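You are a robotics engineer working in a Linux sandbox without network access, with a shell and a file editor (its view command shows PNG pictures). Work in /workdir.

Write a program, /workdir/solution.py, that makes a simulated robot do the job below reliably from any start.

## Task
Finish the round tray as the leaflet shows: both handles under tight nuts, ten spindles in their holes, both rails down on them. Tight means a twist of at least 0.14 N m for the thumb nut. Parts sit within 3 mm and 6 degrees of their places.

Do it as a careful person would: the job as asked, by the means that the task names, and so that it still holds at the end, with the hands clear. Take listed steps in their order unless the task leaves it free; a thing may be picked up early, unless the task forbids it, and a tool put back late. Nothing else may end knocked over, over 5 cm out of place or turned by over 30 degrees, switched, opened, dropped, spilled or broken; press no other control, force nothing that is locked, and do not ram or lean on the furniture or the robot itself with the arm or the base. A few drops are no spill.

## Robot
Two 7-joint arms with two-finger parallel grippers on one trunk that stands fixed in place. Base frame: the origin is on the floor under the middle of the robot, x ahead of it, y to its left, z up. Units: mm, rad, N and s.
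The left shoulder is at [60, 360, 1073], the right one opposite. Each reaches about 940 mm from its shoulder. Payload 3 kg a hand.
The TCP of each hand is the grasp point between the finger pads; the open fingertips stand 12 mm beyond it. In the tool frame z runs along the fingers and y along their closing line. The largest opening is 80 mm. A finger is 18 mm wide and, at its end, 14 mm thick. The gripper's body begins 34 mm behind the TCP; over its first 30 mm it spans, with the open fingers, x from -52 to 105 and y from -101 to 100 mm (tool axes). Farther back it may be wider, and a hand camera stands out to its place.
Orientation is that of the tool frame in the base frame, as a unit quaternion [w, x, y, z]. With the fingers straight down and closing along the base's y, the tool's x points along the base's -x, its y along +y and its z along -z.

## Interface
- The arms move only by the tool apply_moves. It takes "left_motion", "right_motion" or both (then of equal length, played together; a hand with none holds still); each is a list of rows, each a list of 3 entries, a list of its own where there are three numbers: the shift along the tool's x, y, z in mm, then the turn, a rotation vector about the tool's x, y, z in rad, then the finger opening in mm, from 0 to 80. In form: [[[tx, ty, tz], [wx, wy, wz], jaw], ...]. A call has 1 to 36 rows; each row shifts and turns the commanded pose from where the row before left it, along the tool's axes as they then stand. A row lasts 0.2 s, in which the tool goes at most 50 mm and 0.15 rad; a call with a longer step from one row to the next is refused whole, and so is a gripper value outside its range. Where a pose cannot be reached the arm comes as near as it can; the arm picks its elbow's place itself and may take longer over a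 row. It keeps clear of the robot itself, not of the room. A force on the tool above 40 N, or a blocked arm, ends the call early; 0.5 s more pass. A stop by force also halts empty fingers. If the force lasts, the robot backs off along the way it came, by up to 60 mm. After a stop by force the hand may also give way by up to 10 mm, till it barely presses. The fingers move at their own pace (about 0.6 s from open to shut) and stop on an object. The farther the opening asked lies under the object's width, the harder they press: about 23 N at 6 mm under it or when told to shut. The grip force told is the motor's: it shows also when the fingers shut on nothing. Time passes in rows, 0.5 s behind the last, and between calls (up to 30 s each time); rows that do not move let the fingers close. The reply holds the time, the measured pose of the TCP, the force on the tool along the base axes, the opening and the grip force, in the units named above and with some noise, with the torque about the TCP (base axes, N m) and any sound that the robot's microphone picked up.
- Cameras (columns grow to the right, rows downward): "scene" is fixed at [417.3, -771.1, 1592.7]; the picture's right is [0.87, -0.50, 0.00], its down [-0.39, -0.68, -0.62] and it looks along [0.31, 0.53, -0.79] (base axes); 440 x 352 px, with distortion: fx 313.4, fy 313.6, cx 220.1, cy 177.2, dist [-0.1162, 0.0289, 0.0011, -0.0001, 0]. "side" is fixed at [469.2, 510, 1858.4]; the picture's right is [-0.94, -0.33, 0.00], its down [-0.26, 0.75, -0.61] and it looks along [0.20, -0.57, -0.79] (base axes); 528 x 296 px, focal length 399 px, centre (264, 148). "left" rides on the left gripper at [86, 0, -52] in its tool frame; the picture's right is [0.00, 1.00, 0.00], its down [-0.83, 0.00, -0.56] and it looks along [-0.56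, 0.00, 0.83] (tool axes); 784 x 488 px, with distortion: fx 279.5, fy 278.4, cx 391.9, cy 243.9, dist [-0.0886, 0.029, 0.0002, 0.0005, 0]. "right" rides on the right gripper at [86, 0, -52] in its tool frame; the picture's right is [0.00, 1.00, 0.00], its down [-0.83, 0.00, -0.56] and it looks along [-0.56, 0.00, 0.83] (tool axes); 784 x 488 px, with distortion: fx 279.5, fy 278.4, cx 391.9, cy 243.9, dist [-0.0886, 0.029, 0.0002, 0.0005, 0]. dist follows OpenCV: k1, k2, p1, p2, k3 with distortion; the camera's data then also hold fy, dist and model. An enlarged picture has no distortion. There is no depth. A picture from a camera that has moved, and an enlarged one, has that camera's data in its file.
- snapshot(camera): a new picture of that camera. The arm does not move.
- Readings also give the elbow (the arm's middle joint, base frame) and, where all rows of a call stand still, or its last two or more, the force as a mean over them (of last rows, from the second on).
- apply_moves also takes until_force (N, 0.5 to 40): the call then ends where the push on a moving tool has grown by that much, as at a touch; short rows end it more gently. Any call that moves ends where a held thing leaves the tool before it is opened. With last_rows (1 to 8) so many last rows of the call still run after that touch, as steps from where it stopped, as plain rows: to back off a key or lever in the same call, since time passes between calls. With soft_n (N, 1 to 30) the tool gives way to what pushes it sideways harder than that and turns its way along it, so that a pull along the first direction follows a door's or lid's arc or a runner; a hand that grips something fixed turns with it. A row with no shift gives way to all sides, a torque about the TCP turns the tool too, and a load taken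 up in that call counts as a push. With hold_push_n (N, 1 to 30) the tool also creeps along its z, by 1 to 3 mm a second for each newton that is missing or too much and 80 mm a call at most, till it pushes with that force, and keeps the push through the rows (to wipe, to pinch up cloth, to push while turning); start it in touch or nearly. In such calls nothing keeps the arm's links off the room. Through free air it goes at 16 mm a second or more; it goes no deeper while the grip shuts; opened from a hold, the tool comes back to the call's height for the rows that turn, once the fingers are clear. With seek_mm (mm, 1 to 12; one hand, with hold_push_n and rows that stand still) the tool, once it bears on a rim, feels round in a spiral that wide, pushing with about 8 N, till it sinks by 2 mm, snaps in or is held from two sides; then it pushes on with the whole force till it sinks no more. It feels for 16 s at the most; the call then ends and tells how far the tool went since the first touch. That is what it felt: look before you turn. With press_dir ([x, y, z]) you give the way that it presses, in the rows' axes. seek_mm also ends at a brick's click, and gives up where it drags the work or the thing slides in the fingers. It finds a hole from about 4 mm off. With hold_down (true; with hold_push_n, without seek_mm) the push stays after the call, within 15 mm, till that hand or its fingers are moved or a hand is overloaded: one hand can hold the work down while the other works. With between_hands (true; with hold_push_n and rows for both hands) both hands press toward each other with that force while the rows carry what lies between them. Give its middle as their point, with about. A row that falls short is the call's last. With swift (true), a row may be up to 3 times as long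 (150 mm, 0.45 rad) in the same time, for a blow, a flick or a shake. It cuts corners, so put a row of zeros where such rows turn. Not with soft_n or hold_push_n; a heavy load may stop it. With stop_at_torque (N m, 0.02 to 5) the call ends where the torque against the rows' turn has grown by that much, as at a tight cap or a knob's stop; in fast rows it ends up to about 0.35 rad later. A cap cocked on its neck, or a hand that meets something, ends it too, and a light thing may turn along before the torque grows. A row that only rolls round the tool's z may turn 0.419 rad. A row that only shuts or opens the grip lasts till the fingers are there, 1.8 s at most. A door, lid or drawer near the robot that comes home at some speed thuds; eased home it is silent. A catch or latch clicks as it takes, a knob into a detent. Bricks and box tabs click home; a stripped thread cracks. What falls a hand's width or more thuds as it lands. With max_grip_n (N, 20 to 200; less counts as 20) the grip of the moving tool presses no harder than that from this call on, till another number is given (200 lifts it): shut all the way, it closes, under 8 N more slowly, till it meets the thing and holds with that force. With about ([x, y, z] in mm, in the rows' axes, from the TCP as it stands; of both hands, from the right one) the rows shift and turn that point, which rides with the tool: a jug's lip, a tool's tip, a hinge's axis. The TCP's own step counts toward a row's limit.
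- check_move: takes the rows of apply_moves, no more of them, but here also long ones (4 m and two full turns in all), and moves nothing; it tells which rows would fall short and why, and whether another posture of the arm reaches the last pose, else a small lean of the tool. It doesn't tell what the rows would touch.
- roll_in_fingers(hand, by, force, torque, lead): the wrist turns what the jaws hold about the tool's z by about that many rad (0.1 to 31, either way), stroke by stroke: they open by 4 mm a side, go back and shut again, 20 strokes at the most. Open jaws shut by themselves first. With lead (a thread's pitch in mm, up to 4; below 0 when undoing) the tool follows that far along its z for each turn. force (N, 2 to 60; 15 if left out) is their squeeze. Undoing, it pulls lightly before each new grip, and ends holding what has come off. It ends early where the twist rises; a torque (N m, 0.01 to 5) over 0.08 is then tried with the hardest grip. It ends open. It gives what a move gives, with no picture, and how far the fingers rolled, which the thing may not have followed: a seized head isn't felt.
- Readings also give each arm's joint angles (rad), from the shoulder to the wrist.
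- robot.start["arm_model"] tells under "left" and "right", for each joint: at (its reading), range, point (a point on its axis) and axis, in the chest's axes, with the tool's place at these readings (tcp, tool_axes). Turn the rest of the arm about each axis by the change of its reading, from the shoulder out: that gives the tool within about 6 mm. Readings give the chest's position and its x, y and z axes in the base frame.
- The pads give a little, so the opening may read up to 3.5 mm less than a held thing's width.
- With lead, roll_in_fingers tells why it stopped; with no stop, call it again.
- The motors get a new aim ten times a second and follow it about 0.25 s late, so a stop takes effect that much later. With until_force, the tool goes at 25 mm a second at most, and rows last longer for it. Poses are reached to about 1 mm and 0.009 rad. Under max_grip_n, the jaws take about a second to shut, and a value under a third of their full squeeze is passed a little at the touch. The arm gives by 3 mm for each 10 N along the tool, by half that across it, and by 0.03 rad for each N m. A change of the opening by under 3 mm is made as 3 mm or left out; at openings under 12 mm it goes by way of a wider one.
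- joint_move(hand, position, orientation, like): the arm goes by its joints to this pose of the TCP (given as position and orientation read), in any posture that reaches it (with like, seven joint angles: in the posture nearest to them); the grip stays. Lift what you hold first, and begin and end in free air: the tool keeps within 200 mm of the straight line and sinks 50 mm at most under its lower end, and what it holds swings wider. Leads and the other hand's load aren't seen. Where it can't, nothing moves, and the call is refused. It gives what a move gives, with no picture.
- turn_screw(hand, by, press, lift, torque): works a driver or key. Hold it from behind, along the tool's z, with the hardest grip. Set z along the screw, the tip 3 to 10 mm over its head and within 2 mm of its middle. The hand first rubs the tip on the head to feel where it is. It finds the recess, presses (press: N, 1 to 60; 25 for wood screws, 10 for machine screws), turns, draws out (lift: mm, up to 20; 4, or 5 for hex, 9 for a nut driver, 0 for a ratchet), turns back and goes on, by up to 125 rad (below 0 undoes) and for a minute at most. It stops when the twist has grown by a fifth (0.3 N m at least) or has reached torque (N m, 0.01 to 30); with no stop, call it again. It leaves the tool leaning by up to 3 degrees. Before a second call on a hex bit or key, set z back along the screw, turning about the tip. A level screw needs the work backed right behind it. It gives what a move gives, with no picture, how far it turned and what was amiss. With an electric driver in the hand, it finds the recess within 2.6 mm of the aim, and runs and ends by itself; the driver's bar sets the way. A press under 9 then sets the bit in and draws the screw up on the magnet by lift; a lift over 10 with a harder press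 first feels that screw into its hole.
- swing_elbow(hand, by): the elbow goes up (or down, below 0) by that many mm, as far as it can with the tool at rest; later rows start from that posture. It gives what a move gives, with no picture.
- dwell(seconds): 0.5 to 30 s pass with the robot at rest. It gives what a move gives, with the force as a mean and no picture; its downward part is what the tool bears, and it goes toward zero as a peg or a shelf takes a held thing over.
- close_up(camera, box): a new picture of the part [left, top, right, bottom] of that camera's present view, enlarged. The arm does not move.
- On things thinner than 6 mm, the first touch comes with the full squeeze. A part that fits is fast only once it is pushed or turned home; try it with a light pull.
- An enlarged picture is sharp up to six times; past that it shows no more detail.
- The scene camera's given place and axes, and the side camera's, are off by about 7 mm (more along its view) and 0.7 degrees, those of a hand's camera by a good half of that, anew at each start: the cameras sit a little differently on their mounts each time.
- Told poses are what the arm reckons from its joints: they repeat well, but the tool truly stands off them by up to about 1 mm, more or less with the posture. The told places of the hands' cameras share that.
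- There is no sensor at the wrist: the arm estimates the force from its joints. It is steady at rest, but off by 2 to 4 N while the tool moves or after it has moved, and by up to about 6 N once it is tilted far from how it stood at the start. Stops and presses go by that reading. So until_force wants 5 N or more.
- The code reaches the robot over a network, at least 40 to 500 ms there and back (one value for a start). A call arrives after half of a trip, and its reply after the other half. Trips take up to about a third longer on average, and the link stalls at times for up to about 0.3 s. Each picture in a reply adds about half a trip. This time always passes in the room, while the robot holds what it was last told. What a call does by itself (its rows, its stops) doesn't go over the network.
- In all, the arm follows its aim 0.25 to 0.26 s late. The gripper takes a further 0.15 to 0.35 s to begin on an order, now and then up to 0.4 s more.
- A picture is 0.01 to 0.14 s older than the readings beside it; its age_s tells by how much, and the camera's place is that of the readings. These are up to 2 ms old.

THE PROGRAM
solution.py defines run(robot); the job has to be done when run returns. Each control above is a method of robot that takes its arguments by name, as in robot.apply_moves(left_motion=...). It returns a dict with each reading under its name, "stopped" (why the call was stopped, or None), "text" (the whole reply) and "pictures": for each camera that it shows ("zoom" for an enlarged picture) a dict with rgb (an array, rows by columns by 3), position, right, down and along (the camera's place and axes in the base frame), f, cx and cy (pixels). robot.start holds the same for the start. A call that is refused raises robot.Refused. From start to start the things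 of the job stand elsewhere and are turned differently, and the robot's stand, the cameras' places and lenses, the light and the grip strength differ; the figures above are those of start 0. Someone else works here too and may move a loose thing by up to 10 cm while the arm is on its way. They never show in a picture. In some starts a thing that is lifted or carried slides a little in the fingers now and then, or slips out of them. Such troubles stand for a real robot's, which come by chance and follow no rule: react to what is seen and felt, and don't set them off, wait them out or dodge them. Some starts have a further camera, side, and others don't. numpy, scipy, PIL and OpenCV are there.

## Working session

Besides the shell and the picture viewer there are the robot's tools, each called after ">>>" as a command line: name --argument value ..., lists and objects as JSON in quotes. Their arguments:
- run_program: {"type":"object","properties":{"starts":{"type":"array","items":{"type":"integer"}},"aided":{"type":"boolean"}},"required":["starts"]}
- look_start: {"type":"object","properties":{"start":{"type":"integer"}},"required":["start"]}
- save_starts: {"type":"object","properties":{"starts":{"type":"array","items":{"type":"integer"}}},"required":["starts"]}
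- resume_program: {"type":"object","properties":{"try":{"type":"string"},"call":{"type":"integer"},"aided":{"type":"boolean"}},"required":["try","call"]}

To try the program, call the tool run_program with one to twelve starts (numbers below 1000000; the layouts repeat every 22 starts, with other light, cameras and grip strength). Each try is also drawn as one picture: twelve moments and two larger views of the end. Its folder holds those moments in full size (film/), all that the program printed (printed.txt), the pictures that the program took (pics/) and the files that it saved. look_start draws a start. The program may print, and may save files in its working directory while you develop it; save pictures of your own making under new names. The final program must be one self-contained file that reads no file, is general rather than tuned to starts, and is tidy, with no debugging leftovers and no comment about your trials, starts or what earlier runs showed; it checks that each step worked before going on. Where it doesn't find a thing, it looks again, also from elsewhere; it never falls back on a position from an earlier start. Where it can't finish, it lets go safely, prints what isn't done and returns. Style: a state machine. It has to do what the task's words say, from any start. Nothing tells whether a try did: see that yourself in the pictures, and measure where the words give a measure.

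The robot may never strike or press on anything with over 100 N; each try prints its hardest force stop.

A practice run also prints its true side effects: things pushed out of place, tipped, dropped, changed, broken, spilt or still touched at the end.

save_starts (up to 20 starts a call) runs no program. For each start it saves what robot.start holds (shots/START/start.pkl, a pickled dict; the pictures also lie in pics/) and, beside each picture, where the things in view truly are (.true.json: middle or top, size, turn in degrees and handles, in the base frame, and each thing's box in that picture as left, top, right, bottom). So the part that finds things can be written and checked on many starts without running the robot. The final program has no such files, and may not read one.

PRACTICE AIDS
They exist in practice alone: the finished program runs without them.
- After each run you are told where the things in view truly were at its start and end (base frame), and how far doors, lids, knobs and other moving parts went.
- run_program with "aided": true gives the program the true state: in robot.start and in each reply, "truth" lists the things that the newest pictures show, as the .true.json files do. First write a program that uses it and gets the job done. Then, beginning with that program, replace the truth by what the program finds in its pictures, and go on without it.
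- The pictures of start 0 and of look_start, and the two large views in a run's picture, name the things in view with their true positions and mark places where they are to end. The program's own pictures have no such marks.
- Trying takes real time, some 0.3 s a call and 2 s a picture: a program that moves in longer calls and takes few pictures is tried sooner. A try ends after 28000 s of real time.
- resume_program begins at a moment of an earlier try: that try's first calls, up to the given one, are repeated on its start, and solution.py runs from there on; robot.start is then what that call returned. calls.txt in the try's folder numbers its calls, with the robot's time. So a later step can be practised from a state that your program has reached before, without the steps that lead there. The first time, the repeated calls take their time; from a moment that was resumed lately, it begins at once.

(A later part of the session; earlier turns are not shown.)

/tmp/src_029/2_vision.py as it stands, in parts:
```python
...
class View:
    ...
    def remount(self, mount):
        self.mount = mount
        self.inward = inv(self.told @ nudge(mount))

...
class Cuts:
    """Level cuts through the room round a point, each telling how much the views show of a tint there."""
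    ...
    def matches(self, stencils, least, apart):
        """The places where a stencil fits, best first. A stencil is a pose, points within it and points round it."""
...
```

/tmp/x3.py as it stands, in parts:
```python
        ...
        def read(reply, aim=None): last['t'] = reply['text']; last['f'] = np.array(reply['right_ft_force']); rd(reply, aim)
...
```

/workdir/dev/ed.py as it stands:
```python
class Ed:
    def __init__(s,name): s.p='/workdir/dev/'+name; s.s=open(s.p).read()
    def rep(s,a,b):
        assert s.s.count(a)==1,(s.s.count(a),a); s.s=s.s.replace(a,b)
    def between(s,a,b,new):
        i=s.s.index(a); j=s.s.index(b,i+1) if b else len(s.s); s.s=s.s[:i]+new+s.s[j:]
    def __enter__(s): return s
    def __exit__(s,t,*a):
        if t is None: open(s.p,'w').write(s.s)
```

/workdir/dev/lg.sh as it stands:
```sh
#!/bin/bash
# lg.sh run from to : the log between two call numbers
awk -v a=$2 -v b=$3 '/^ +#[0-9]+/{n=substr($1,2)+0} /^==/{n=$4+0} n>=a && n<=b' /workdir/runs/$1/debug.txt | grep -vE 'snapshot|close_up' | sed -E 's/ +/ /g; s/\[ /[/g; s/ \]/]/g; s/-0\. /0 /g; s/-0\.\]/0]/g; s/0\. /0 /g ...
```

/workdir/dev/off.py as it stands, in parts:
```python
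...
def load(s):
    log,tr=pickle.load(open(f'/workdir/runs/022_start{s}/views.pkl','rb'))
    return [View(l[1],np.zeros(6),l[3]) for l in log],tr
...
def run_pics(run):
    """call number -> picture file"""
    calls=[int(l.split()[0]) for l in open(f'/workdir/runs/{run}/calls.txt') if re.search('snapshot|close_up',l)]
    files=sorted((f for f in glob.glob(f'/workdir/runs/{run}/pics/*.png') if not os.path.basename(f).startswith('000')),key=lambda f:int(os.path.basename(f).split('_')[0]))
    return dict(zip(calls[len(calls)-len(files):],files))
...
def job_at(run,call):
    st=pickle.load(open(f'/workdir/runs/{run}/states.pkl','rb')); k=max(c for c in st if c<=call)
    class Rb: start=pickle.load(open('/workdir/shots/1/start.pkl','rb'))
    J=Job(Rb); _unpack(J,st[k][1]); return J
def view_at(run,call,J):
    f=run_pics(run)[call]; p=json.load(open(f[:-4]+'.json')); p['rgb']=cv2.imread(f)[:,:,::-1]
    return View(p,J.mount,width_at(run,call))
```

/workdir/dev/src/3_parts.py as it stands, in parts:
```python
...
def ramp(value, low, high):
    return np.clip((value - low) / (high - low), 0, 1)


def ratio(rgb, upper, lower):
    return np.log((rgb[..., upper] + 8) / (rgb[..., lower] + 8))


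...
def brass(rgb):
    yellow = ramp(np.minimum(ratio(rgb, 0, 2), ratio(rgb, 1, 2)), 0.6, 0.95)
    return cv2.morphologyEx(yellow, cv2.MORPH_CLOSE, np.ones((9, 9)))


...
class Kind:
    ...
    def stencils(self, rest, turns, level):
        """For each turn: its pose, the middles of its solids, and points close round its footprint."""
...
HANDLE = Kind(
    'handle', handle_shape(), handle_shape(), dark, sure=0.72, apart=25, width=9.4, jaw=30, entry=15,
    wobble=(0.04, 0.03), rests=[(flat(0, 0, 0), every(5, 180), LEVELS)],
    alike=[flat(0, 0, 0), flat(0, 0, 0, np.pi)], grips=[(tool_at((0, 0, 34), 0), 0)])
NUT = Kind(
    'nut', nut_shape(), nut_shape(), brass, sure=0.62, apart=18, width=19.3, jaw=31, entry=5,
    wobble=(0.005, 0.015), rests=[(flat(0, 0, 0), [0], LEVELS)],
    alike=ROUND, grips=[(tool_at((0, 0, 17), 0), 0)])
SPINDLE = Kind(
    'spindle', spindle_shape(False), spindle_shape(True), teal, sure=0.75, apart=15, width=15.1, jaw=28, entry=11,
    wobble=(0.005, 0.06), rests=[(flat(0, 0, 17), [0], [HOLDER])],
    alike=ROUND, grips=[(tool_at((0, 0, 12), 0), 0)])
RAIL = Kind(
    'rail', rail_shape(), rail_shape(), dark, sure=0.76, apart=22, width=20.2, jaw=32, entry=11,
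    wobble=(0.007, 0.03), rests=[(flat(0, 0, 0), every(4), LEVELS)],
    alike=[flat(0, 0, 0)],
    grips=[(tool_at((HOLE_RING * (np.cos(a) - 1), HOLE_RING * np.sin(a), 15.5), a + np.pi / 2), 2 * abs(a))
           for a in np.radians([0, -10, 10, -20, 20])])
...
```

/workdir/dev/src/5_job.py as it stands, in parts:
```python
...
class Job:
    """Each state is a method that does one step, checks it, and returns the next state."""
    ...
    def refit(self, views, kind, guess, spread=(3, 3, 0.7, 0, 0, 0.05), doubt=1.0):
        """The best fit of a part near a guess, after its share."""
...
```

```bash
cd /workdir; for s in 29 31 33; do echo "-- $s"; sed 's/np.float64//g; s/[()]//g' runs/036_start$s/cyc.txt; done; dev/lg.sh 036_start29 40 70 170
```

```text
-- 29
first [0.2] True
A 1.6 [0.4, -0.1, -0.1] - z -0.1 -0.5 f 0.4 5.8 4.2 2.3 
LOST 1
-- 31
first [-0.1] True
A 1.1 [-0.2, -0.2] - z -0.2 -1.2 f -0.2 2.2 2.3 -0.6 
B 0.0 [-0.1] S z -0.1 -0.2 f -1.5 -1.6 -1.7 -1.5 
A 0.6 [0.0, 0.0] - z 0.0 -0.7 f -1.2 4.2 1.7 -0.6 
B 0.4 [0.0] S z 0.0 0.0 f 0.7 1.0 0.9 0.8 
A 0.6 [-0.3, -0.4] - z -0.4 -0.4 f 1.8 4.0 3.9 1.5 
B 0.1 [0.0] S z 0.0 0.0 f -0.4 0.0 -0.5 -0.5 
A 1.2 [0.2, -0.1] - z -0.1 -0.7 f 0.0 2.7 2.8 0.3 
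B 1.9 [-0.1] S z -0.1 -0.1 f -1.0 -0.7 -0.9 -0.9 
A -0.1 [-0.2] - z -0.2 -0.3 f -0.4 1.7 2.0 -0.4 
B 1.0 [-0.4] S z -0.4 -0.4 f 0.3 -0.3 -0.5 -0.5 
A 0.8 [-0.1, -0.2] - z -0.2 -1.3 f 0.0 5.2 3.5 0.7 
B 0.1 [0.0] S z 0.0 0.0 f -0.7 -0.6 -0.8 -0.9 
A 1.0 [0.1, 0.1] - z 0.1 -0.4 f -0.3 3.2 3.2 0.4 
B 1.0 [-0.8] S z -0.8 -0.8 f 0.2 -0.1 -0.3 -0.5 
first [0.1] True
A 1.2 [0.0, 0.0] - z 0.0 0.0 f 0.5 5.7 4.5 0.8 
B 0.3 [0.0] S z 0.0 0.0 f 0.2 -0.3 0.0 -0.4 
A 1.1 [-0.1, -0.2] - z -0.2 -1.3 f 1.7 3.8 3.9 -0.1 
B 0.7 [-0.2] S z -0.2 -0.2 f 1.8 0.2 0.2 0.4 
A 1.1 [0.1, 0.1] - z 0.1 -0.9 f 0.7 3.3 3.3 -0.4 
B 0.6 [-0.1] S z -0.1 -0.1 f 0.2 0.6 0.9 -0.5 
A 0.5 [0.0, 0.0] - z 0.0 -0.9 f 0.9 6.7 4.0 1.3 
B 1.1 [0.0] S z 0.0 0.0 f 1.5 1.6 1.6 1.6 
A 0.2 [-0.1] - z -0.1 -1.1 f 1.2 3.0 3.2 -0.1 
B 0.7 [-0.3] S z -0.3 -0.3 f -0.7 -0.2 -0.2 -0.3 
A 0.9 [0.4, 0.4] - z 0.5 -0.8 f 0.5 5.7 3.4 0.3 
B 0.1 [-0.1] S z -0.1 0.2 f 0.4 0.8 0.7 0.8 
A 1.2 [0.0, -0.4] - z -0.4 -1.2 f 0.5 2.9 3.0 -0.4 
B 0.3 [0.0] S z 0.0 0.0 f -0.9 -0.7 -0.8 -0.9 
first [0.0] True
A 1.1 [0.0, 0.0] - z 0.0 -0.9 f 0.5 4.5 2.2 -1.0 
B 0.6 [-0.3] S z -0.3 -0.4 f 0.1 1.9 2.0 0.4 
A 0.9 [0.1, 0.1] - z 0.0 -0.9 f 0.0 2.7 2.5 -0.3 
B 0.8 [0.3] S z 0.3 0.2 f -0.5 -0.4 -0.8 -0.7 
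A 0.4 [-0.1, -0.1] - z -0.1 -1.0 f -0.5 4.2 2.3 0.3 
B 0.5 [0.0] S z -0.1 -0.1 f 0.0 0.3 0.1 0.1 
A 0.4 [0.0, -0.1] - z -0.1 -1.3 f -1.1 4.1 1.9 -0.3 
B 0.5 [0.0] S z 0.0 -0.1 f 1.3 1.7 1.5 1.4 
A 1.2 [0.2, 0.1] - z 0.1 0.1 f 1.1 3.8 3.7 1.4 
B 0.9 [-0.1] S z -0.1 -0.1 f 0.3 0.6 0.6 0.5 
A 1.1 [0.1, -0.1] - z -0.2 -0.1 f 0.1 2.1 2.1 -0.2 
B 0.6 [0.1] S z 0.1 0.1 f -0.4 -0.2 -0.1 -0.2 
A 0.9 [0.1, 0.1] - z 0.1 -1.3 f 0.5 3.2 3.1 0.5 
B 0.5 [0.1] S z 0.1 0.1 f -0.7 -0.3 -0.2 0.0 
first [-0.3] True
-- 33
first [0.3] True
A 0.6 [-0.1, -0.2] - z -0.2 -1.0 f 1.6 6.4 4.5 2.1 
B 0.6 [-0.1] S z -0.1 -0.1 f 2.0 1.8 1.8 1.8 
A 0.0 [0.0] - z 0.0 -0.1 f 0.6 2.9 3.2 0.6 
B 0.6 [-0.1] S z -0.5 -0.5 f 1.5 1.7 1.5 1.6 
A 0.0 [0.0] - z 0.0 0.0 f 1.5 3.8 1.5 1.2 
B 1.7 [0.3] S z 0.3 0.3 f 1.2 2.0 1.7 1.8 
A 0.7 [0.2, 0.2] - z 0.2 -1.1 f 2.1 4.5 4.4 1.5 
B 0.0 [-0.1] S z -0.1 0.0 f 0.6 0.4 0.3 0.1 
A 0.1 [0.0] - z 0.0 0.0 f 0.9 3.6 1.2 0.9 
B 0.0 [0.0] S z 0.0 0.0 f 0.7 0.7 0.8 0.8 
A 1.8 [1.0, 0.0, 0.0] - z 0.0 -1.3 f 0.9 6.2 4.1 1.0 
B 0.2 [-0.1] S z -0.1 0.0 f 2.7 2.7 2.5 2.6 
A 0.6 [0.0, 0.0] - z 0.0 -1.0 f 1.8 6.5 4.7 2.3 
B 0.1 [0.0] S z 0.0 0.0 f 0.2 0.9 0.6 0.6 
first [0.7] True
A 1.3 [0.4, -0.1, -0.1] - z -0.1 -1.2 f 2.6 7.2 5.0 1.8 
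B 0.7 [-0.1] S z 0.1 0.2 f 1.4 1.4 1.7 1.8 
A 1.2 [-0.2, -0.4] - z -0.4 -1.5 f 1.4 4.7 4.5 1.7 
B 1.0 [-0.2] S z -0.2 -0.3 f 1.2 1.7 1.8 1.7 
A 0.0 [0.0] - z 0.0 -0.7 f 1.1 3.6 3.4 0.4 
B 1.8 [0.3] S z 0.3 0.3 f 0.1 0.4 0.4 0.3 
A 1.0 [0.1, 0.1] - z 0.1 0.0 f 1.3 4.3 4.3 1.5 
B 0.1 [0.0] S z 0.0 0.0 f 0.5 0.4 0.5 0.4 
A 0.3 [0.0] - z 0.0 0.0 f 1.4 4.1 1.4 1.2 
B -0.3 [-0.3] S z -0.3 -0.3 f 2.5 2.4 2.5 2.4 
A 1.0 [0.1, 0.1] - z 0.1 0.0 f 1.8 4.4 4.4 1.7 
B 1.4 [0.3] S z 0.3 0.3 f 1.1 1.8 1.6 1.6 
A 0.8 [-0.2, -0.2] - z -0.2 -1.0 f 1.8 4.8 4.7 1.8 
B 0.4 [-0.1] S z -0.1 -0.2 f 1.2 1.3 1.6 1.4 
first [0.4] True
A 0.2 [-0.1] - z -0.1 -1.1 f 0.4 2.3 2.4 0.7 
B 1.6 [-0.1] S z -0.1 -0.1 f 1.0 1.3 1.1 1.3 
A 0.7 [0.2, 0.2] - z 0.2 -1.0 f 0.6 5.4 3.3 1.0 
B 1.1 [-0.1] S z -0.1 -0.1 f 0.0 0.8 0.6 0.5 
A 1.1 [-0.1, -0.1] - z -0.1 -1.3 f 1.0 3.8 3.8 0.9 
B 0.3 [-0.1] S z -0.1 -0.1 f 0.5 0.5 0.5 0.4 
A 0.7 [0.0, 0.0] - z 0.0 -0.1 f 1.5 4.1 4.0 1.5 
B 1.6 [0.1] S z 0.2 0.1 f 1.2 1.9 1.8 1.7 
A 1.0 [0.2, 0.0] S z 0.0 0.0 f 1.0 1.0 0.9 1.0 
B 0.7 [-0.1] S z -0.1 -0.1 f 0.1 0.3 0.4 0.4 
A 1.2 [0.3, 0.1] - z 0.1 0.0 f 1.5 3.7 3.9 1.4 
B 1.4 [-0.1] S z -0.1 -0.1 f 1.4 1.0 0.8 0.8 
A 0.8 [0.0, 0.0] - z 0.0 -1.0 f 1.6 6.7 4.6 1.9 
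B 1.4 [0.2] S z 0.2 0.2 f 0.9 1.7 1.6 1.6 
first [0.3] True
 #40 t101 n3 [755.8 39.2 790.2] y0.54 [0.11 0.06] f [1. 0.9 -1.] w 27.5 
 #41 t104 n7 [755.8 39.3 769.9] y0.54 [0.11 0.06] f [-0.5 1.2 -1.1] w 27.5 
 #42 t105 n2 [756. 39.7 770.4] y0.53 [0.1 0.06] f [-0.5 1.4 -0.7] w 15.1 g25 
== SLIDE_HOLDER call 42 t105 cpu21 near spindle 1 try1
 #43 t113 n36 [651.3 39.3 771.4] y0.53 [0.1 0.07] f [1.5 0.6 -0.6] w 15.1 g26 
 #44 t115 n4 [645.3 39.3 771.4] y0.53 [0.1 0.07] f [2.1 0.5 0.5] w 15.1 g25 
 #45 t116 n2 [647. 40 770.8] y0.53 [0.1 0.06] f [-3.7 0.7 1.7] w 15.1 g25 
== LIFT call 45 t116 cpu21 near spindle 1 try1
 #46 t118 n5 [648.2 39.2 786.5] y0.53 [0.1 0.07] f [-0.9 1.2 0.1] w 15.1 g24 
== PLACE call 46 t118 cpu21 near spindle 1 try1
 #47 t119 n5 [648.2 39.9 866.1] y0.53 [0.1 0.06] f [1. 0.6 -0.7] w 15.1 g25 
 #48 t123 n14 [655.5 -173.5 866.9] y1.79 [-0.02 0.12] f [0.1 2. 0.1] w 15.1 g25 
 fit spindle-held v2 r2.5 0.97 [654.6 -173.6 854.7] d [-0.6 0.6 0.1 2. 0.6 0]
 fit tray v1 r4.0 1.00 [762.1 -270.1 759.9] d [1.1 -0.1 0.1 0 0 0]
 marks 1.00
 #51 t127 n14 [656.7 -173.8 812.2] y1.79 [-0.02 0.08] f [-1.2 1.2 0.7] w 15.1 g25 
 fit spindle-held v2 r2.5 1.00 [655.9 -174.3 800.1] d [0.1 -0.1 0 -0.1 0 0]
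 fit tray v1 r2.0 1.00 [762. -269.8 760] d [-0.2 0.3 0.2 0 0 0]
 marks 1.00
 #54 t130 n5 [657. -174.1 803.4] y1.79 [-0.02 0.08] f [-1.2 1.6 1.5] w 15.1 g25 
 #55 t134 n14 [656.7 -173.3 789.2] y1.79 [-0.02 0.08] f [-1. 0.3 1.3] w 15.1 g25 
 fit spindle-held v2 r2.5 1.00 [655.8 -173.8 777.3] d [0 0 0 0.1 0 0]
 #58 t136 n10 [656.6 -173.3 789.2] y1.79 [-0.02 0.08] f [-1.3 0.3 0.9] w 15.1 g25 STOP row 6 : the force on the tool changed by as much as was asked; the commanded pose n
 #59 t138 n2 [656.7 -173.3 789.2] y1.79 [-0.02 0.08] f [-1.2 0.2 0.6] w 15.1 g25 
 #60 t139 n2 [656.7 -173.3 789.2] y1.78 [-0.02 0.08] f [-1.3 0.2 0.4] w 28.1 
 #61 t140 n2 [656.7 -173.3 789.2] y1.78 [-0.02 0.08] f [-1.2 0.3 0.5] w 28.1 
 #62 t142 n2 [656.6 -173.4 789.2] y1.79 [-0.01 0.08] f [-0.6 0.2 0.9] w 15.1 g25 
 #63 t144 n9 [656.7 -173.4 790.8] y1.79 [-0.01 0.08] f [0.1 0.6 0.4] w 15.1 g25 
 #64 t146 n5 [656.7 -173.4 789.6] y1.79 [-0.01 0.08] f [-0.3 0.7 0.6] w 15.1 g25 
 #65 t148 n5 [656.8 -173.4 789.1] y1.79 [-0.01 0.08] f [-0.3 0.9 3.7] w 15.1 g25 
 #66 t150 n5 [656.8 -173.4 789.1] y1.79 [-0.01 0.08] f [-1. 0.7 5.8] w 15.1 g25 
 #67 t151 n2 [656.9 -173.4 789.1] y1.79 [-0.01 0.08] f [-0.3 1. 4.2] w 15.1 g25 
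 #68 t152 n2 [656.4 -173.4 788.7] y1.79 [-0.01 0.08] f [-0.3 2. 2.3] w 28.1 
 #69 t153 n2 [656.5 -173.4 788.5] y1.78 [-0.02 0.08] f [0.1 2.2 2.9] w 28.1 
 #70 t155 n2 [656.4 -173.5 788.7] y1.78 [-0.01 0.08] f [1.3 2.6 1.2] w 0.0 g18 
```

```bash
cd /workdir; sed 's/np.float64//g; s/[()]//g' runs/036_start36/cyc.txt | awk '{print}' | tr '\n' ';' | cut -c1-2200; echo; grep -n -B8 -A6 'passed its limit' runs/036_start33/debug.txt | grep -vE 'snapshot|close_up' | cut -c1-200; grep -h -m1 -o 'STOP.*' runs/036_start29/debug.txt; grep -m1 'changed by as much' runs/036_start29/calls.txt | cut -c1-600
```

```text
first [0.4] True;A 0.8 [0.0, 0.0] S z 0.0 -0.1 f -0.2 0.4 0.1 0.0 ;B 0.3 [-0.1] S z -0.2 -0.2 f -0.7 -0.2 0.5 0.3 ;A 0.1 [0.0] - z 0.0 -1.0 f 1.1 3.8 3.8 0.9 ;B 0.1 [-0.1] S z -0.1 -0.1 f 0.2 0.2 -0.1 -0.2 ;A 0.5 [-0.1, -0.1] - z -0.1 -1.3 f -0.5 4.6 2.7 0.0 ;B 0.5 [0.0] S z 0.0 -0.1 f 0.1 0.3 0.4 0.2 ;A 1.1 [0.2, 0.0] - z 0.0 -0.3 f -0.3 3.0 3.0 0.7 ;B 0.7 [0.2] S z 0.2 0.4 f -0.9 -0.7 -0.9 0.1 ;A 1.2 [0.3, 0.1] S z 0.1 0.1 f -1.0 0.4 0.1 0.1 ;B 1.1 [-0.1] S z -0.1 -0.2 f -1.0 -0.6 -0.9 -1.0 ;A 0.2 [0.0] - z 0.0 -0.3 f -0.3 1.6 1.8 -0.3 ;B 0.6 [-0.1] S z -0.1 -0.1 f -0.8 0.2 0.2 0.1 ;A 1.4 [0.5, 0.1] - z 0.1 0.0 f -0.7 2.1 2.3 0.6 ;B 1.4 [-0.2] S z -0.2 -0.2 f 0.3 1.6 1.5 1.5 ;first [0.1] True;A 1.8 [0.1, 0.1] - z 0.1 -0.8 f -0.2 5.3 2.9 -0.4 ;B -0.1 [-0.4] S z -0.4 -0.4 f 0.6 1.0 0.6 0.7 ;A 2.3 [0.1, 0.1] - z 0.1 0.1 f 0.7 3.7 1.7 1.4 ;B 1.4 [0.0] S z 0.0 0.0 f 0.1 0.8 0.8 0.7 ;A 0.8 [-0.2, -0.2] - z -0.2 -1.2 f 0.5 3.2 3.0 1.2 ;B 0.6 [0.0] S z 0.0 0.0 f 0.2 0.0 -0.1 -0.1 ;A 0.6 [0.2] - z 0.2 0.1 f 1.1 2.7 2.7 1.1 ;B 0.2 [-0.2] S z -0.1 -0.2 f -0.4 0.1 -0.2 0.1 ;A 1.0 [0.2, 0.2] S z 0.2 0.2 f -0.3 0.3 0.5 0.5 ;B 0.7 [-0.1] S z -0.1 -0.2 f 1.0 0.9 1.0 0.9 ;A 0.8 [-0.1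, -0.1] S z -0.1 -0.1 f -0.2 0.6 0.8 0.7 ;B 1.8 [0.0] S z 0.0 0.0 f 0.2 0.5 0.8 0.6 ;A 0.1 [0.0] - z 0.0 -0.9 f 1.0 3.2 3.1 0.2 ;B 0.8 [0.2] S z 0.2 0.2 f 0.1 0.9 1.0 0.8 ;first [0.6] True;A 0.3 [-0.2, -0.2] S z -0.2 -0.2 f -0.5 -0.3 -0.3 -0.3 ;B 1.1 [0.0] S z 0.0 0.0 f 0.3 0.4 0.3 0.4 ;A 1.1 [0.2, 0.1] - z 0.1 -1.0 f -0.7 2.3 2.4 -0.7 ;B 0.2 [-0.1] S z -0.1 -0.1 f -0.6 -0.1 0.0 -0.2 ;A 2.0 [0.9, 0.0] S z 0.0 0.0 f 1.0 0.3 0.6 0.5 ;B 0.9 [0.2] S z 0.2 -0.1 f 0.0 0.2 0.0 -0.3 ;A 1.1 [0.1, 0.0] S z 0.0 0.0 f 0.7 0.9 1.0 0.9 ;B 1.6 [-0.4] S z -0.4 -0.4 f 0.3 0.0 0.0 0.1 ;A 0.7 [0.0, 0.0] S z 0.0 0.0 f 0.4 0.5 0.6 0.5 ;B 1.3 [-0.2] S z -0.2 -0.2 f 1.0 0.8 0.6 0.5 ;A 0.2 [-0.1] - z -0.1 -0.1 f -0.4 1.3 1.5 -0.5 ;B 1.0 [0.3] S z 0.3 0.3 f -0.2 0.4 0.2 0.1 ;A 0.8 [-0.2, -0.4] - z -0.4 -1.4 f 0.1 2.9 3.2 1.4 ;B 0.8 [0.2] S z 0.2 0.2 f -0.1 -0.1 0.1 0.0 ;first [0.6] True;

451-  #378 t712 apply n2 [ 600.2 -251.8  788.9] y1.78 [-0.03  0.17] f [-0.7 -0.1  1. ] w 28.2   
452-  #379 t714 apply n2 [ 600.8 -251.1  789.3] y1.78 [-0.03  0.18] f [-0.6  1.   1.8] w 15.4 g30  
453-  #380 t716 apply n10 [ 600.3 -251.3  790.1] y1.78 [-0.03  0.17] f [-0.2 -0.2  1.6] w 15.2 g30  
454-  #381 t718 apply n5 [ 600.4 -251.2  789.3] y1.78 [-0.03  0.17] f [-0.4 -0.1  4.4] w 15.2 g30  
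455-  #382 t720 apply n5 [ 600.5 -251.2  789.3] y1.78 [-0.03  0.17] f [-1.3 -0.1  6.7] w 15.2 g30  
456-  #383 t721 apply n2 [ 600.5 -251.2  789.3] y1.78 [-0.03  0.17] f [-0.4 -0.1  4.6] w 15.2 g29  
457-  #384 t723 apply n2 [ 600.6 -251.3  788.3] y1.78 [-0.03  0.17] f [-0.1 -0.5  1.9] w 28.2   
458-  #385 t724 apply n2 [ 600.6 -251.3  788.4] y1.77 [-0.03  0.18] f [ 0.3 -0.5  2.1] w 28.2   
459:  #386 t726 apply n2 [ 600.5 -251.2  788.3] y1.77 [-0.04  0.18] f [-0.6 -0.2  2.1] w 16.0 g30 STOP stopped in row 1 (right hand): the force on the tool passed its limit at 40 N (the readings are f
460-  #387 t728 apply n9 [ 600.3 -250.9  789.7] y1.77 [-0.04  0.18] f [-1.6  0.3  0.9] w 16.0 g30  ['stops so far: 1, the hardest at 40 N']
461-  #388 t730 apply n10 [ 600.6 -251.   788.5] y1.77 [-0.04  0.18] f [-0.6  0.   1.7] w 16.0 g30 STOP stopped in row 6 (right hand): the force on the tool changed by as much as was asked; the comman
462-  #389 t731 apply n2 [ 600.6 -251.   788.5] y1.77 [-0.04  0.18] f [-0.5 -0.1  1.6] w 16.0 g30  ['stops so far: 1, the hardest at 40 N']
463-  #390 t733 apply n2 [ 600.6 -251.   788.5] y1.77 [-0.04  0.18] f [-0.5 -0.1  1.6] w 28.0   ['stops so far: 1, the hardest at 40 N']
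464-== CHECK call 390 t733 cpu24 near spindle 3 try1
465-  #391 t735 apply n4 [ 600.2 -250.8  808.7] y1.77 [-0.04  0.18] f [ 1.2 -2.4  1.4] w 28.0   ['stops so far: 1, the hardest at 40 N']
STOP stopped in row 6 (right hand): the force on the tool changed by as much as was asked; the commanded pose now lies on the row's line, as far along as t 
```

```bash
cd /workdir; cat /tmp/t5.py; cat /tmp/v2.py; ls -d runs/022* | wc -l; for s in 29 30 31 32 33 34 35 36; do grep -m2 -E '^== SEARCH|loose' runs/034_start$s/debug.txt | cut -c1-330; done
```

```text
exec(open('/workdir/dev/off.py').read())
for f in ('4_arm','5_job'): exec(open(f'/workdir/dev/src/{f}.py').read())
cal=pickle.load(open('/tmp/cal.pkl','rb'))
for s in map(int,sys.argv[1:]):
    V,tr=load(s); m,T=cal[s]
    class Rb: start=pickle.load(open(f'shots/{s}/start.pkl','rb'))
    J=Job(Rb); t0=time.time()
    r=J.seek_tray(V[:2],(750,-300),1053-np.arange(150,420,8)); r2=J.seek_tray(V[2:6],r[:3,3],r[2,3]+np.arange(-24,25,4)); print(s,six(inv(T)@r),six(inv(T)@r2))
    for v in V: v.remount(m)
    J.tray=J.home=T
    for vs in (V[11:15],V[15:]):
        for k in KINDS: J.find(vs,k,vs[0].tool[:3,3])
        print('  %.1fs'%(time.time()-t0),''.join(p.kind.name[0] for p in J.loose))
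    if len(sys.argv)<4:
      for seat in J.seats:
        t0=time.time()
        if seat.name=='far left nut': J.tray_needs_sliding(); J.tray=flat(*J.shift+[10,0,0])@J.tray; print(J.shift)
        if seat.name=='near spindle 1': J.tray=T
        if seat.name=='far spindle 1':
            J.holder_needs_sliding(); a=J.anchor_spindle(); print('tow',J.shift,a.at,J.choose_grasp(a),yaw_and_lean(a.pose@J.grip))
            for p in J.standing_spindles(): p.pose=flat(*J.shift)@p.pose
            J.anchor=a.at; J.holder_slid=np.zeros(3)
        st=J.choose(); 
        if st is not State.PICK: print(seat.name,st); break
        a=J.part.pose@J.grip; b=J.tray@seat.place@J.twist@J.grip
        print(seat.name,'%.1fs'%(time.time()-t0),a[:3,3].round(),np.hstack(yaw_and_lean(a)),'%.0f'%stretch(a),'->',b[:3,3].round(),np.hstack(yaw_and_lean(b)),'%.0f'%stretch(b))
        J.loose.remove(J.part); seat.filled=seat.done=True
exec(open('/workdir/dev/off.py').read())
run='034_start30'; J=job_at(run,19); P=run_pics(run); cs=[c for c in P if 19<c<=27]; print(cs)
views=[view_at(run,c,J) for c in cs]
row1=[];row2=[]
for v in views:
    p=v.project(np.array([651,22,738.])); x,y=int(np.clip(p[0],110,674)),int(np.clip(p[1],110,378))
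    row1.append(cv2.resize(v.rgb[y-110:y+110,x-110:x+110,::-1].astype(np.uint8),(440,440),interpolation=cv2.INTER_CUBIC))
    row2.append(cv2.cvtColor(cv2.resize((brass(v.rgb)[y-110:y+110,x-110:x+110]*255).astype(np.uint8),(440,440)),cv2.COLOR_GRAY2BGR))
    for q in ([647,97,742.],[650,47,742],[654,-52,742],[640,72,729]):
        u=v.project(np.array(q)).astype(int)
        if 0<u[0]<784 and 0<u[1]<488: print(q,v.rgb[u[1]-2:u[1]+3,u[0]-2:u[0]+3].mean((0,1)).round(),end=' ')
    print()
cv2.imwrite('/tmp/a.png',np.vstack([np.hstack(row1),np.hstack(row2)]))
for g in ([647,97],[650,47],[651,-2],[654,-52]): print(J.refit(views,NUT,flat(*g,728.5))[0])
cuts=Cuts(views,brass,views[0].tool[:3,3],300,2.5)
print([(m[0][:3,3].round(),round(float(m[1]),2)) for m in cuts.matches(NUT.stencils(flat(0,0,0),[0],J.table+9),0.1,18)][:8])
12
== SEARCH call 19 t34 cpu2  
   loose n(648,15,730) n(648,65,730) n(648,115,729) n(647,-35,730) s(755,-26,758) s(811,103,758) s(811,38,759) s(756,104,759) s(866,103,759) s(866,38,759) s(701,104,758) s(810,-27,759) s(865,-27,759) s(756,39,758) h(764,-613,729) h(767,-658,729) r(759,-539,729) r(756,-487,729)
== SEARCH call 19 t32 cpu2  
   loose s(818,-34,758) s(811,96,758) s(763,-37,758) s(872,-31,758) s(756,93,758) s(815,31,758) s(869,34,758) s(866,98,758) s(701,90,758) s(760,28,758) h(777,-609,728) h(777,-654,728) r(777,-535,728) r(778,-483,728)
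== SEARCH call 19 t29 cpu2  
   loose n(652,61,729) n(652,111,730) n(652,11,729) n(652,-40,729) s(816,-30,758) s(760,-30,758) s(761,35,758) s(816,35,758) s(869,-30,758) s(816,100,758) s(871,35,758) s(706,101,758) s(760,101,758) s(871,101,758) h(772,-600,729) h(777,-645,729) r(764,-526,729) r(759,-475,729)
== SEARCH call 19 t31 cpu2  
   loose n(652,61,729) n(652,11,729) n(652,111,729) n(652,-40,729) s(760,101,758) s(815,-29,758) s(705,101,758) s(815,101,758) s(870,101,758) s(870,-30,757) s(815,36,758) s(870,36,758) s(760,35,758) s(760,-30,758) h(752,-601,729) h(750,-646,729) r(755,-527,729) r(757,-475,729)
== SEARCH call 19 t36 cpu2  
   loose n(651,110,729) n(651,60,729) n(651,10,729) n(651,-40,729) s(759,-30,758) s(704,100,758) s(814,-30,758) s(759,100,758) s(814,35,758) s(759,35,758) s(869,35,758) s(814,100,758) s(869,-30,758) s(869,100,758) h(763,-601,728) h(764,-646,729) r(760,-475,728) r(761,-527,728)
== SEARCH call 19 t30 cpu2  
   loose n(651,60,729) n(651,10,729) n(651,110,729) n(651,-40,729) s(815,-30,758) s(760,100,758) s(815,35,758) s(815,100,758) s(870,35,758) s(760,-30,758) s(870,-30,758) s(760,35,758) s(870,100,758) s(705,100,758) h(744,-609,729) h(745,-654,729) r(742,-535,729) r(740,-483,729)
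== SEARCH call 19 t34 cpu2  
   loose n(651,70,729) n(656,120,729) n(646,20,729) n(642,-30,729) s(762,100,758) s(811,30,758) s(707,105,758) s(805,-34,758) s(866,25,758) s(817,95,758) s(860,-40,758) s(872,90,758) s(757,35,758) s(750,-30,758) h(779,-604,729) h(779,-649,729) r(777,-478,729) r(778,-530,729)
== SEARCH call 19 t33 cpu2  
   loose n(653,70,730) n(653,121,730) n(652,20,730) n(651,-30,730) s(814,-23,759) s(759,-22,759) s(707,109,759) s(815,42,759) s(817,107,758) s(869,-24,759) s(762,108,759) s(870,41,758) s(872,106,758) s(760,43,759) h(753,-608,730) h(751,-653,730) r(757,-534,730) r(759,-482,730)
```

```bash
cd /workdir; cat > /tmp/d1.py <<'E'
exec(open('/workdir/dev/off.py').read())
def sets():
    cal=pickle.load(open('/tmp/cal.pkl','rb'))
    for s in range(29,37):
        run=f'034_start{s}'; J=job_at(run,19); P=run_pics(run); cs=[c for c in P if 19<c<=36]
        V=[view_at(run,c,J) for c in cs]; yield s,J,V[:4],V[4:8]
    for s in sorted(cal):
        V,tr=load(s); m,T=cal[s]
        class Rb: start=pickle.load(open(f'/workdir/shots/1/start.pkl','rb'))
        J=Job(Rb); J.tray=J.home=T
        for v in V: v.remount(m)
        yield s,J,V[11:15],V[15:]
def above(v): return cv2.morphologyEx(cv2.GaussianBlur(v,(0,0),1),cv2.MORPH_TOPHAT,np.ones((61,61)))
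def brass2(rgb):
    y=ramp(above(np.minimum(ratio(rgb,0,2),ratio(rgb,1,2))),0.2,0.5)
    return cv2.morphologyEx(y,cv2.MORPH_CLOSE,np.ones((9,9)))
def brass3(rgb):
    y=ramp(above(ratio(rgb,1,2)),0.15,0.5)
    return cv2.morphologyEx(y,cv2.MORPH_CLOSE,np.ones((9,9)))
def teal2(rgb): return ramp(above(ratio(rgb,1,0)),0.1,0.4)*ramp(ratio(rgb,2,1),-0.5,-0.3)
def scores(J,views,kind,tint,level,n):
    cuts=Cuts(views,tint,views[0].tool[:3,3],300,2.5); rest,turns,_=kind.rests[0]
    m=sorted([float(x[1]) for x in cuts.matches(kind.stencils(rest,turns,J.table+level),0.1,kind.apart)],reverse=True)+[0]*12
    return '%.2f %.2f|%.2f'%(m[0],m[n-1],m[n])
if __name__=='__main__':
  for s,J,A,B in sets():
    print(s,'nut',*[scores(J,A,NUT,t,9,4) for t in (brass,brass2,brass3)],'  sp',*[scores(J,A,SPINDLE,t,21,10) for t in (teal,teal2)],'  h',scores(J,B,HANDLE,dark,9,2),'r',scores(J,B,RAIL,dark,9,2),flush=True)
E
python3 /tmp/d1.py
```

```text
29 nut 0.93 0.81|0.00 0.95 0.74|0.58 0.94 0.71|0.60   sp 0.80 0.59|0.38 0.84 0.61|0.46   h 0.92 0.89|0.63 r 0.83 0.83|0.78
30 nut 0.38 0.30|0.00 0.99 0.84|0.51 0.98 0.81|0.51   sp 0.80 0.54|0.40 0.80 0.55|0.42   h 0.94 0.90|0.68 r 0.80 0.80|0.76
31 nut 0.61 0.45|0.00 0.98 0.85|0.38 0.97 0.82|0.51   sp 0.75 0.61|0.49 0.78 0.64|0.51   h 0.96 0.94|0.61 r 0.80 0.79|0.79
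32 nut 0.71 0.63|0.00 0.96 0.83|0.54 0.96 0.79|0.43   sp 0.85 0.57|0.40 0.83 0.58|0.40   h 0.95 0.93|0.64 r 0.79 0.78|0.78
33 nut 0.78 0.56|0.00 0.99 0.87|0.49 0.98 0.84|0.58   sp 0.88 0.55|0.48 0.87 0.58|0.48   h 0.94 0.91|0.64 r 0.83 0.81|0.80
34 nut 0.84 0.68|0.00 0.97 0.84|0.36 0.96 0.77|0.40   sp 0.87 0.58|0.42 0.86 0.61|0.40   h 0.94 0.92|0.64 r 0.78 0.78|0.77
35 nut 0.73 0.62|0.00 0.97 0.76|0.44 0.96 0.71|0.48   sp 0.72 0.47|0.27 0.79 0.47|0.45   h 0.94 0.91|0.63 r 0.77 0.77|0.75
36 nut 0.74 0.53|0.00 0.96 0.83|0.43 0.94 0.80|0.38   sp 0.83 0.59|0.42 0.81 0.62|0.48   h 0.93 0.91|0.62 r 0.83 0.82|0.79
1 nut 0.89 0.78|0.12 0.96 0.83|0.51 0.95 0.79|0.56   sp 0.80 0.59|0.43 0.79 0.58|0.44   h 0.94 0.92|0.63 r 0.79 0.77|0.76
2 nut 0.84 0.77|0.00 0.98 0.83|0.53 0.96 0.81|0.52   sp 0.82 0.63|0.48 0.79 0.49|0.48   h 0.92 0.92|0.62 r 0.81 0.79|0.77
3 nut 0.94 0.87|0.00 0.97 0.81|0.51 0.97 0.78|0.53   sp 0.80 0.62|0.42 0.86 0.61|0.46   h 0.93 0.92|0.64 r 0.80 0.79|0.77
4 nut 0.84 0.69|0.00 0.96 0.84|0.56 0.94 0.81|0.67   sp 0.76 0.53|0.49 0.79 0.60|0.50   h 0.93 0.90|0.62 r 0.80 0.78|0.77
5 nut 0.71 0.48|0.00 0.98 0.84|0.41 0.97 0.80|0.48   sp 0.81 0.64|0.48 0.81 0.53|0.47   h 0.94 0.87|0.61 r 0.83 0.81|0.81
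6 nut 0.84 0.71|0.00 0.98 0.84|0.45 0.96 0.81|0.57   sp 0.81 0.60|0.47 0.77 0.64|0.47   h 0.96 0.94|0.65 r 0.79 0.79|0.79
7 nut 0.75 0.65|0.00 0.98 0.81|0.40 0.98 0.78|0.54   sp 0.80 0.52|0.42 0.79 0.50|0.44   h 0.93 0.90|0.62 r 0.80 0.79|0.78
8 nut 0.67 0.62|0.00 0.98 0.83|0.47 0.97 0.79|0.49   sp 0.75 0.49|0.45 0.76 0.51|0.43   h 0.94 0.90|0.69 r 0.79 0.78|0.76
9 nut 0.68 0.50|0.00 0.95 0.84|0.52 0.94 0.82|0.56   sp 0.75 0.61|0.52 0.76 0.61|0.47   h 0.95 0.93|0.62 r 0.81 0.79|0.78
10 nut 0.69 0.54|0.00 0.95 0.82|0.43 0.94 0.79|0.42   sp 0.73 0.58|0.45 0.73 0.61|0.48   h 0.95 0.92|0.64 r 0.82 0.81|0.80
11 nut 0.59 0.50|0.00 0.97 0.83|0.49 0.95 0.81|0.57   sp 0.73 0.58|0.50 0.72 0.57|0.48   h 0.94 0.91|0.63 r 0.80 0.78|0.77
12 nut 0.90 0.70|0.19 0.95 0.82|0.41 0.94 0.79|0.45   sp 0.83 0.60|0.48 0.82 0.61|0.50   h 0.94 0.90|0.62 r 0.81 0.79|0.79
```

```bash
cd /workdir; python3 - <<'E'
exec(open('/workdir/dev/ed.py').read())
with Ed('src/3_parts.py') as e:
    e.rep("""    yellow = ramp(np.minimum(ratio(rgb, 0, 2), ratio(rgb, 1, 2)), 0.6, 0.95)
    return cv2.morphologyEx(yellow, cv2.MORPH_CLOSE, np.ones((9, 9)))
""","""    yellow = cv2.GaussianBlur(np.minimum(ratio(rgb, 0, 2), ratio(rgb, 1, 2)), (0, 0), 1)
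    yellower = ramp(cv2.morphologyEx(yellow, cv2.MORPH_TOPHAT, np.ones((61, 61))), 0.2, 0.5)
    return cv2.morphologyEx(yellower, cv2.MORPH_CLOSE, np.ones((9, 9)))
""")
E
cat > /tmp/d2.py <<'E'
__name__='x'
exec(open('/tmp/d1.py').read())
for s,J,A,B in sets():
    if s%2!=int(sys.argv[1]): continue
    out=[]
    for kind in (NUT,SPINDLE):
        true,false=[],[]
        for views in (A,B):
            cuts=Cuts(views,kind.tint,views[0].tool[:3,3],300,2.5); rest,turns,levels=kind.rests[0]
            ms=[m for level in levels for m in cuts.matches(kind.stencils(rest,turns,J.table+level),0.42,kind.apart)]
            got=[]
            for g,sc in sorted(ms,key=lambda m:-m[1])[:40]:
                if any(norm((p-g[:3,3])[:2])<kind.apart for p in got): continue
                sh,f=J.refit(views,kind,g,doubt=0.2)
                ok=views is A and abs(f[2,3]-(729 if kind is NUT else 758))<2 and sh>kind.sure and (kind is SPINDLE or abs(f[0,3]-650)<25)
                if ok: got.append(f[:3,3]); true.append(sh)
                else: false.append((round(sh,2),round(float(sc),2),*f[:3,3].round().astype(int).tolist()))
        out.append(f"{kind.name} {len(true)} min {min(true):.2f} false {len(false)} {sorted(false)[-1:]}")
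    print(s,*out,flush=True)
E
python3 /tmp/d2.py 0 > /tmp/o0 & python3 /tmp/d2.py 1 > /tmp/o1; wait; cat /tmp/o0 /tmp/o1
```

```text
30 nut 4 min 0.75 false 22 [(0.45, 0.93, 648, 97, 740)] spindle 10 min 0.94 false 0 []
32 nut 4 min 0.80 false 14 [(0.42, 0.92, 651, 110, 741)] spindle 10 min 0.94 false 0 []
34 nut 4 min 0.88 false 15 [(0.47, 0.89, 651, 110, 741)] spindle 10 min 0.94 false 0 []
36 nut 4 min 0.81 false 21 [(0.5, 0.98, 651, -30, 742)] spindle 10 min 0.91 false 0 []
2 nut 4 min 0.79 false 28 [(0.44, 0.99, 647, -26, 741)] spindle 10 min 0.92 false 0 []
4 nut 4 min 0.77 false 27 [(0.5, 0.42, 882, -19, 730)] spindle 10 min 0.93 false 0 []
6 nut 4 min 0.88 false 17 [(0.47, 0.95, 650, 110, 741)] spindle 10 min 0.94 false 1 [(0.12, 0.43, 852, -24, 758)]
8 nut 4 min 0.79 false 14 [(0.44, 0.42, 889, -25, 720)] spindle 10 min 0.91 false 0 []
10 nut 4 min 0.82 false 16 [(0.44, 0.93, 651, 110, 742)] spindle 10 min 0.95 false 0 []
12 nut 4 min 0.80 false 21 [(0.59, 0.43, 850, 311, 720)] spindle 10 min 0.93 false 1 [(0.32, 0.48, 855, -29, 758)]
29 nut 4 min 0.78 false 25 [(0.48, 0.97, 646, -35, 741)] spindle 10 min 0.92 false 0 []
31 nut 4 min 0.81 false 10 [(0.38, 0.95, 651, 110, 742)] spindle 10 min 0.93 false 0 []
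33 nut 4 min 0.84 false 15 [(0.45, 0.99, 651, -40, 741)] spindle 10 min 0.95 false 1 [(0.15, 0.48, 853, -25, 758)]
35 nut 4 min 0.82 false 11 [(0.46, 0.98, 641, -30, 742)] spindle 10 min 0.94 false 0 []
1 nut 4 min 0.82 false 27 [(0.5, 0.98, 652, -41, 741)] spindle 10 min 0.93 false 0 []
3 nut 4 min 0.82 false 18 [(0.5, 0.9, 651, 110, 741)] spindle 10 min 0.94 false 0 []
5 nut 4 min 0.86 false 12 [(0.58, 0.45, 870, -11, 741)] spindle 10 min 0.95 false 0 []
7 nut 4 min 0.82 false 14 [(0.43, 0.91, 648, 114, 740)] spindle 10 min 0.94 false 0 []
9 nut 4 min 0.87 false 15 [(0.37, 0.94, 650, 110, 741)] spindle 10 min 0.95 false 1 [(0.17, 0.46, 855, -28, 758)]
11 nut 4 min 0.83 false 21 [(0.41, 1.0, 653, 10, 741)] spindle 10 min 0.92 false 1 [(0.35, 0.5, 854, -29, 759)]
```

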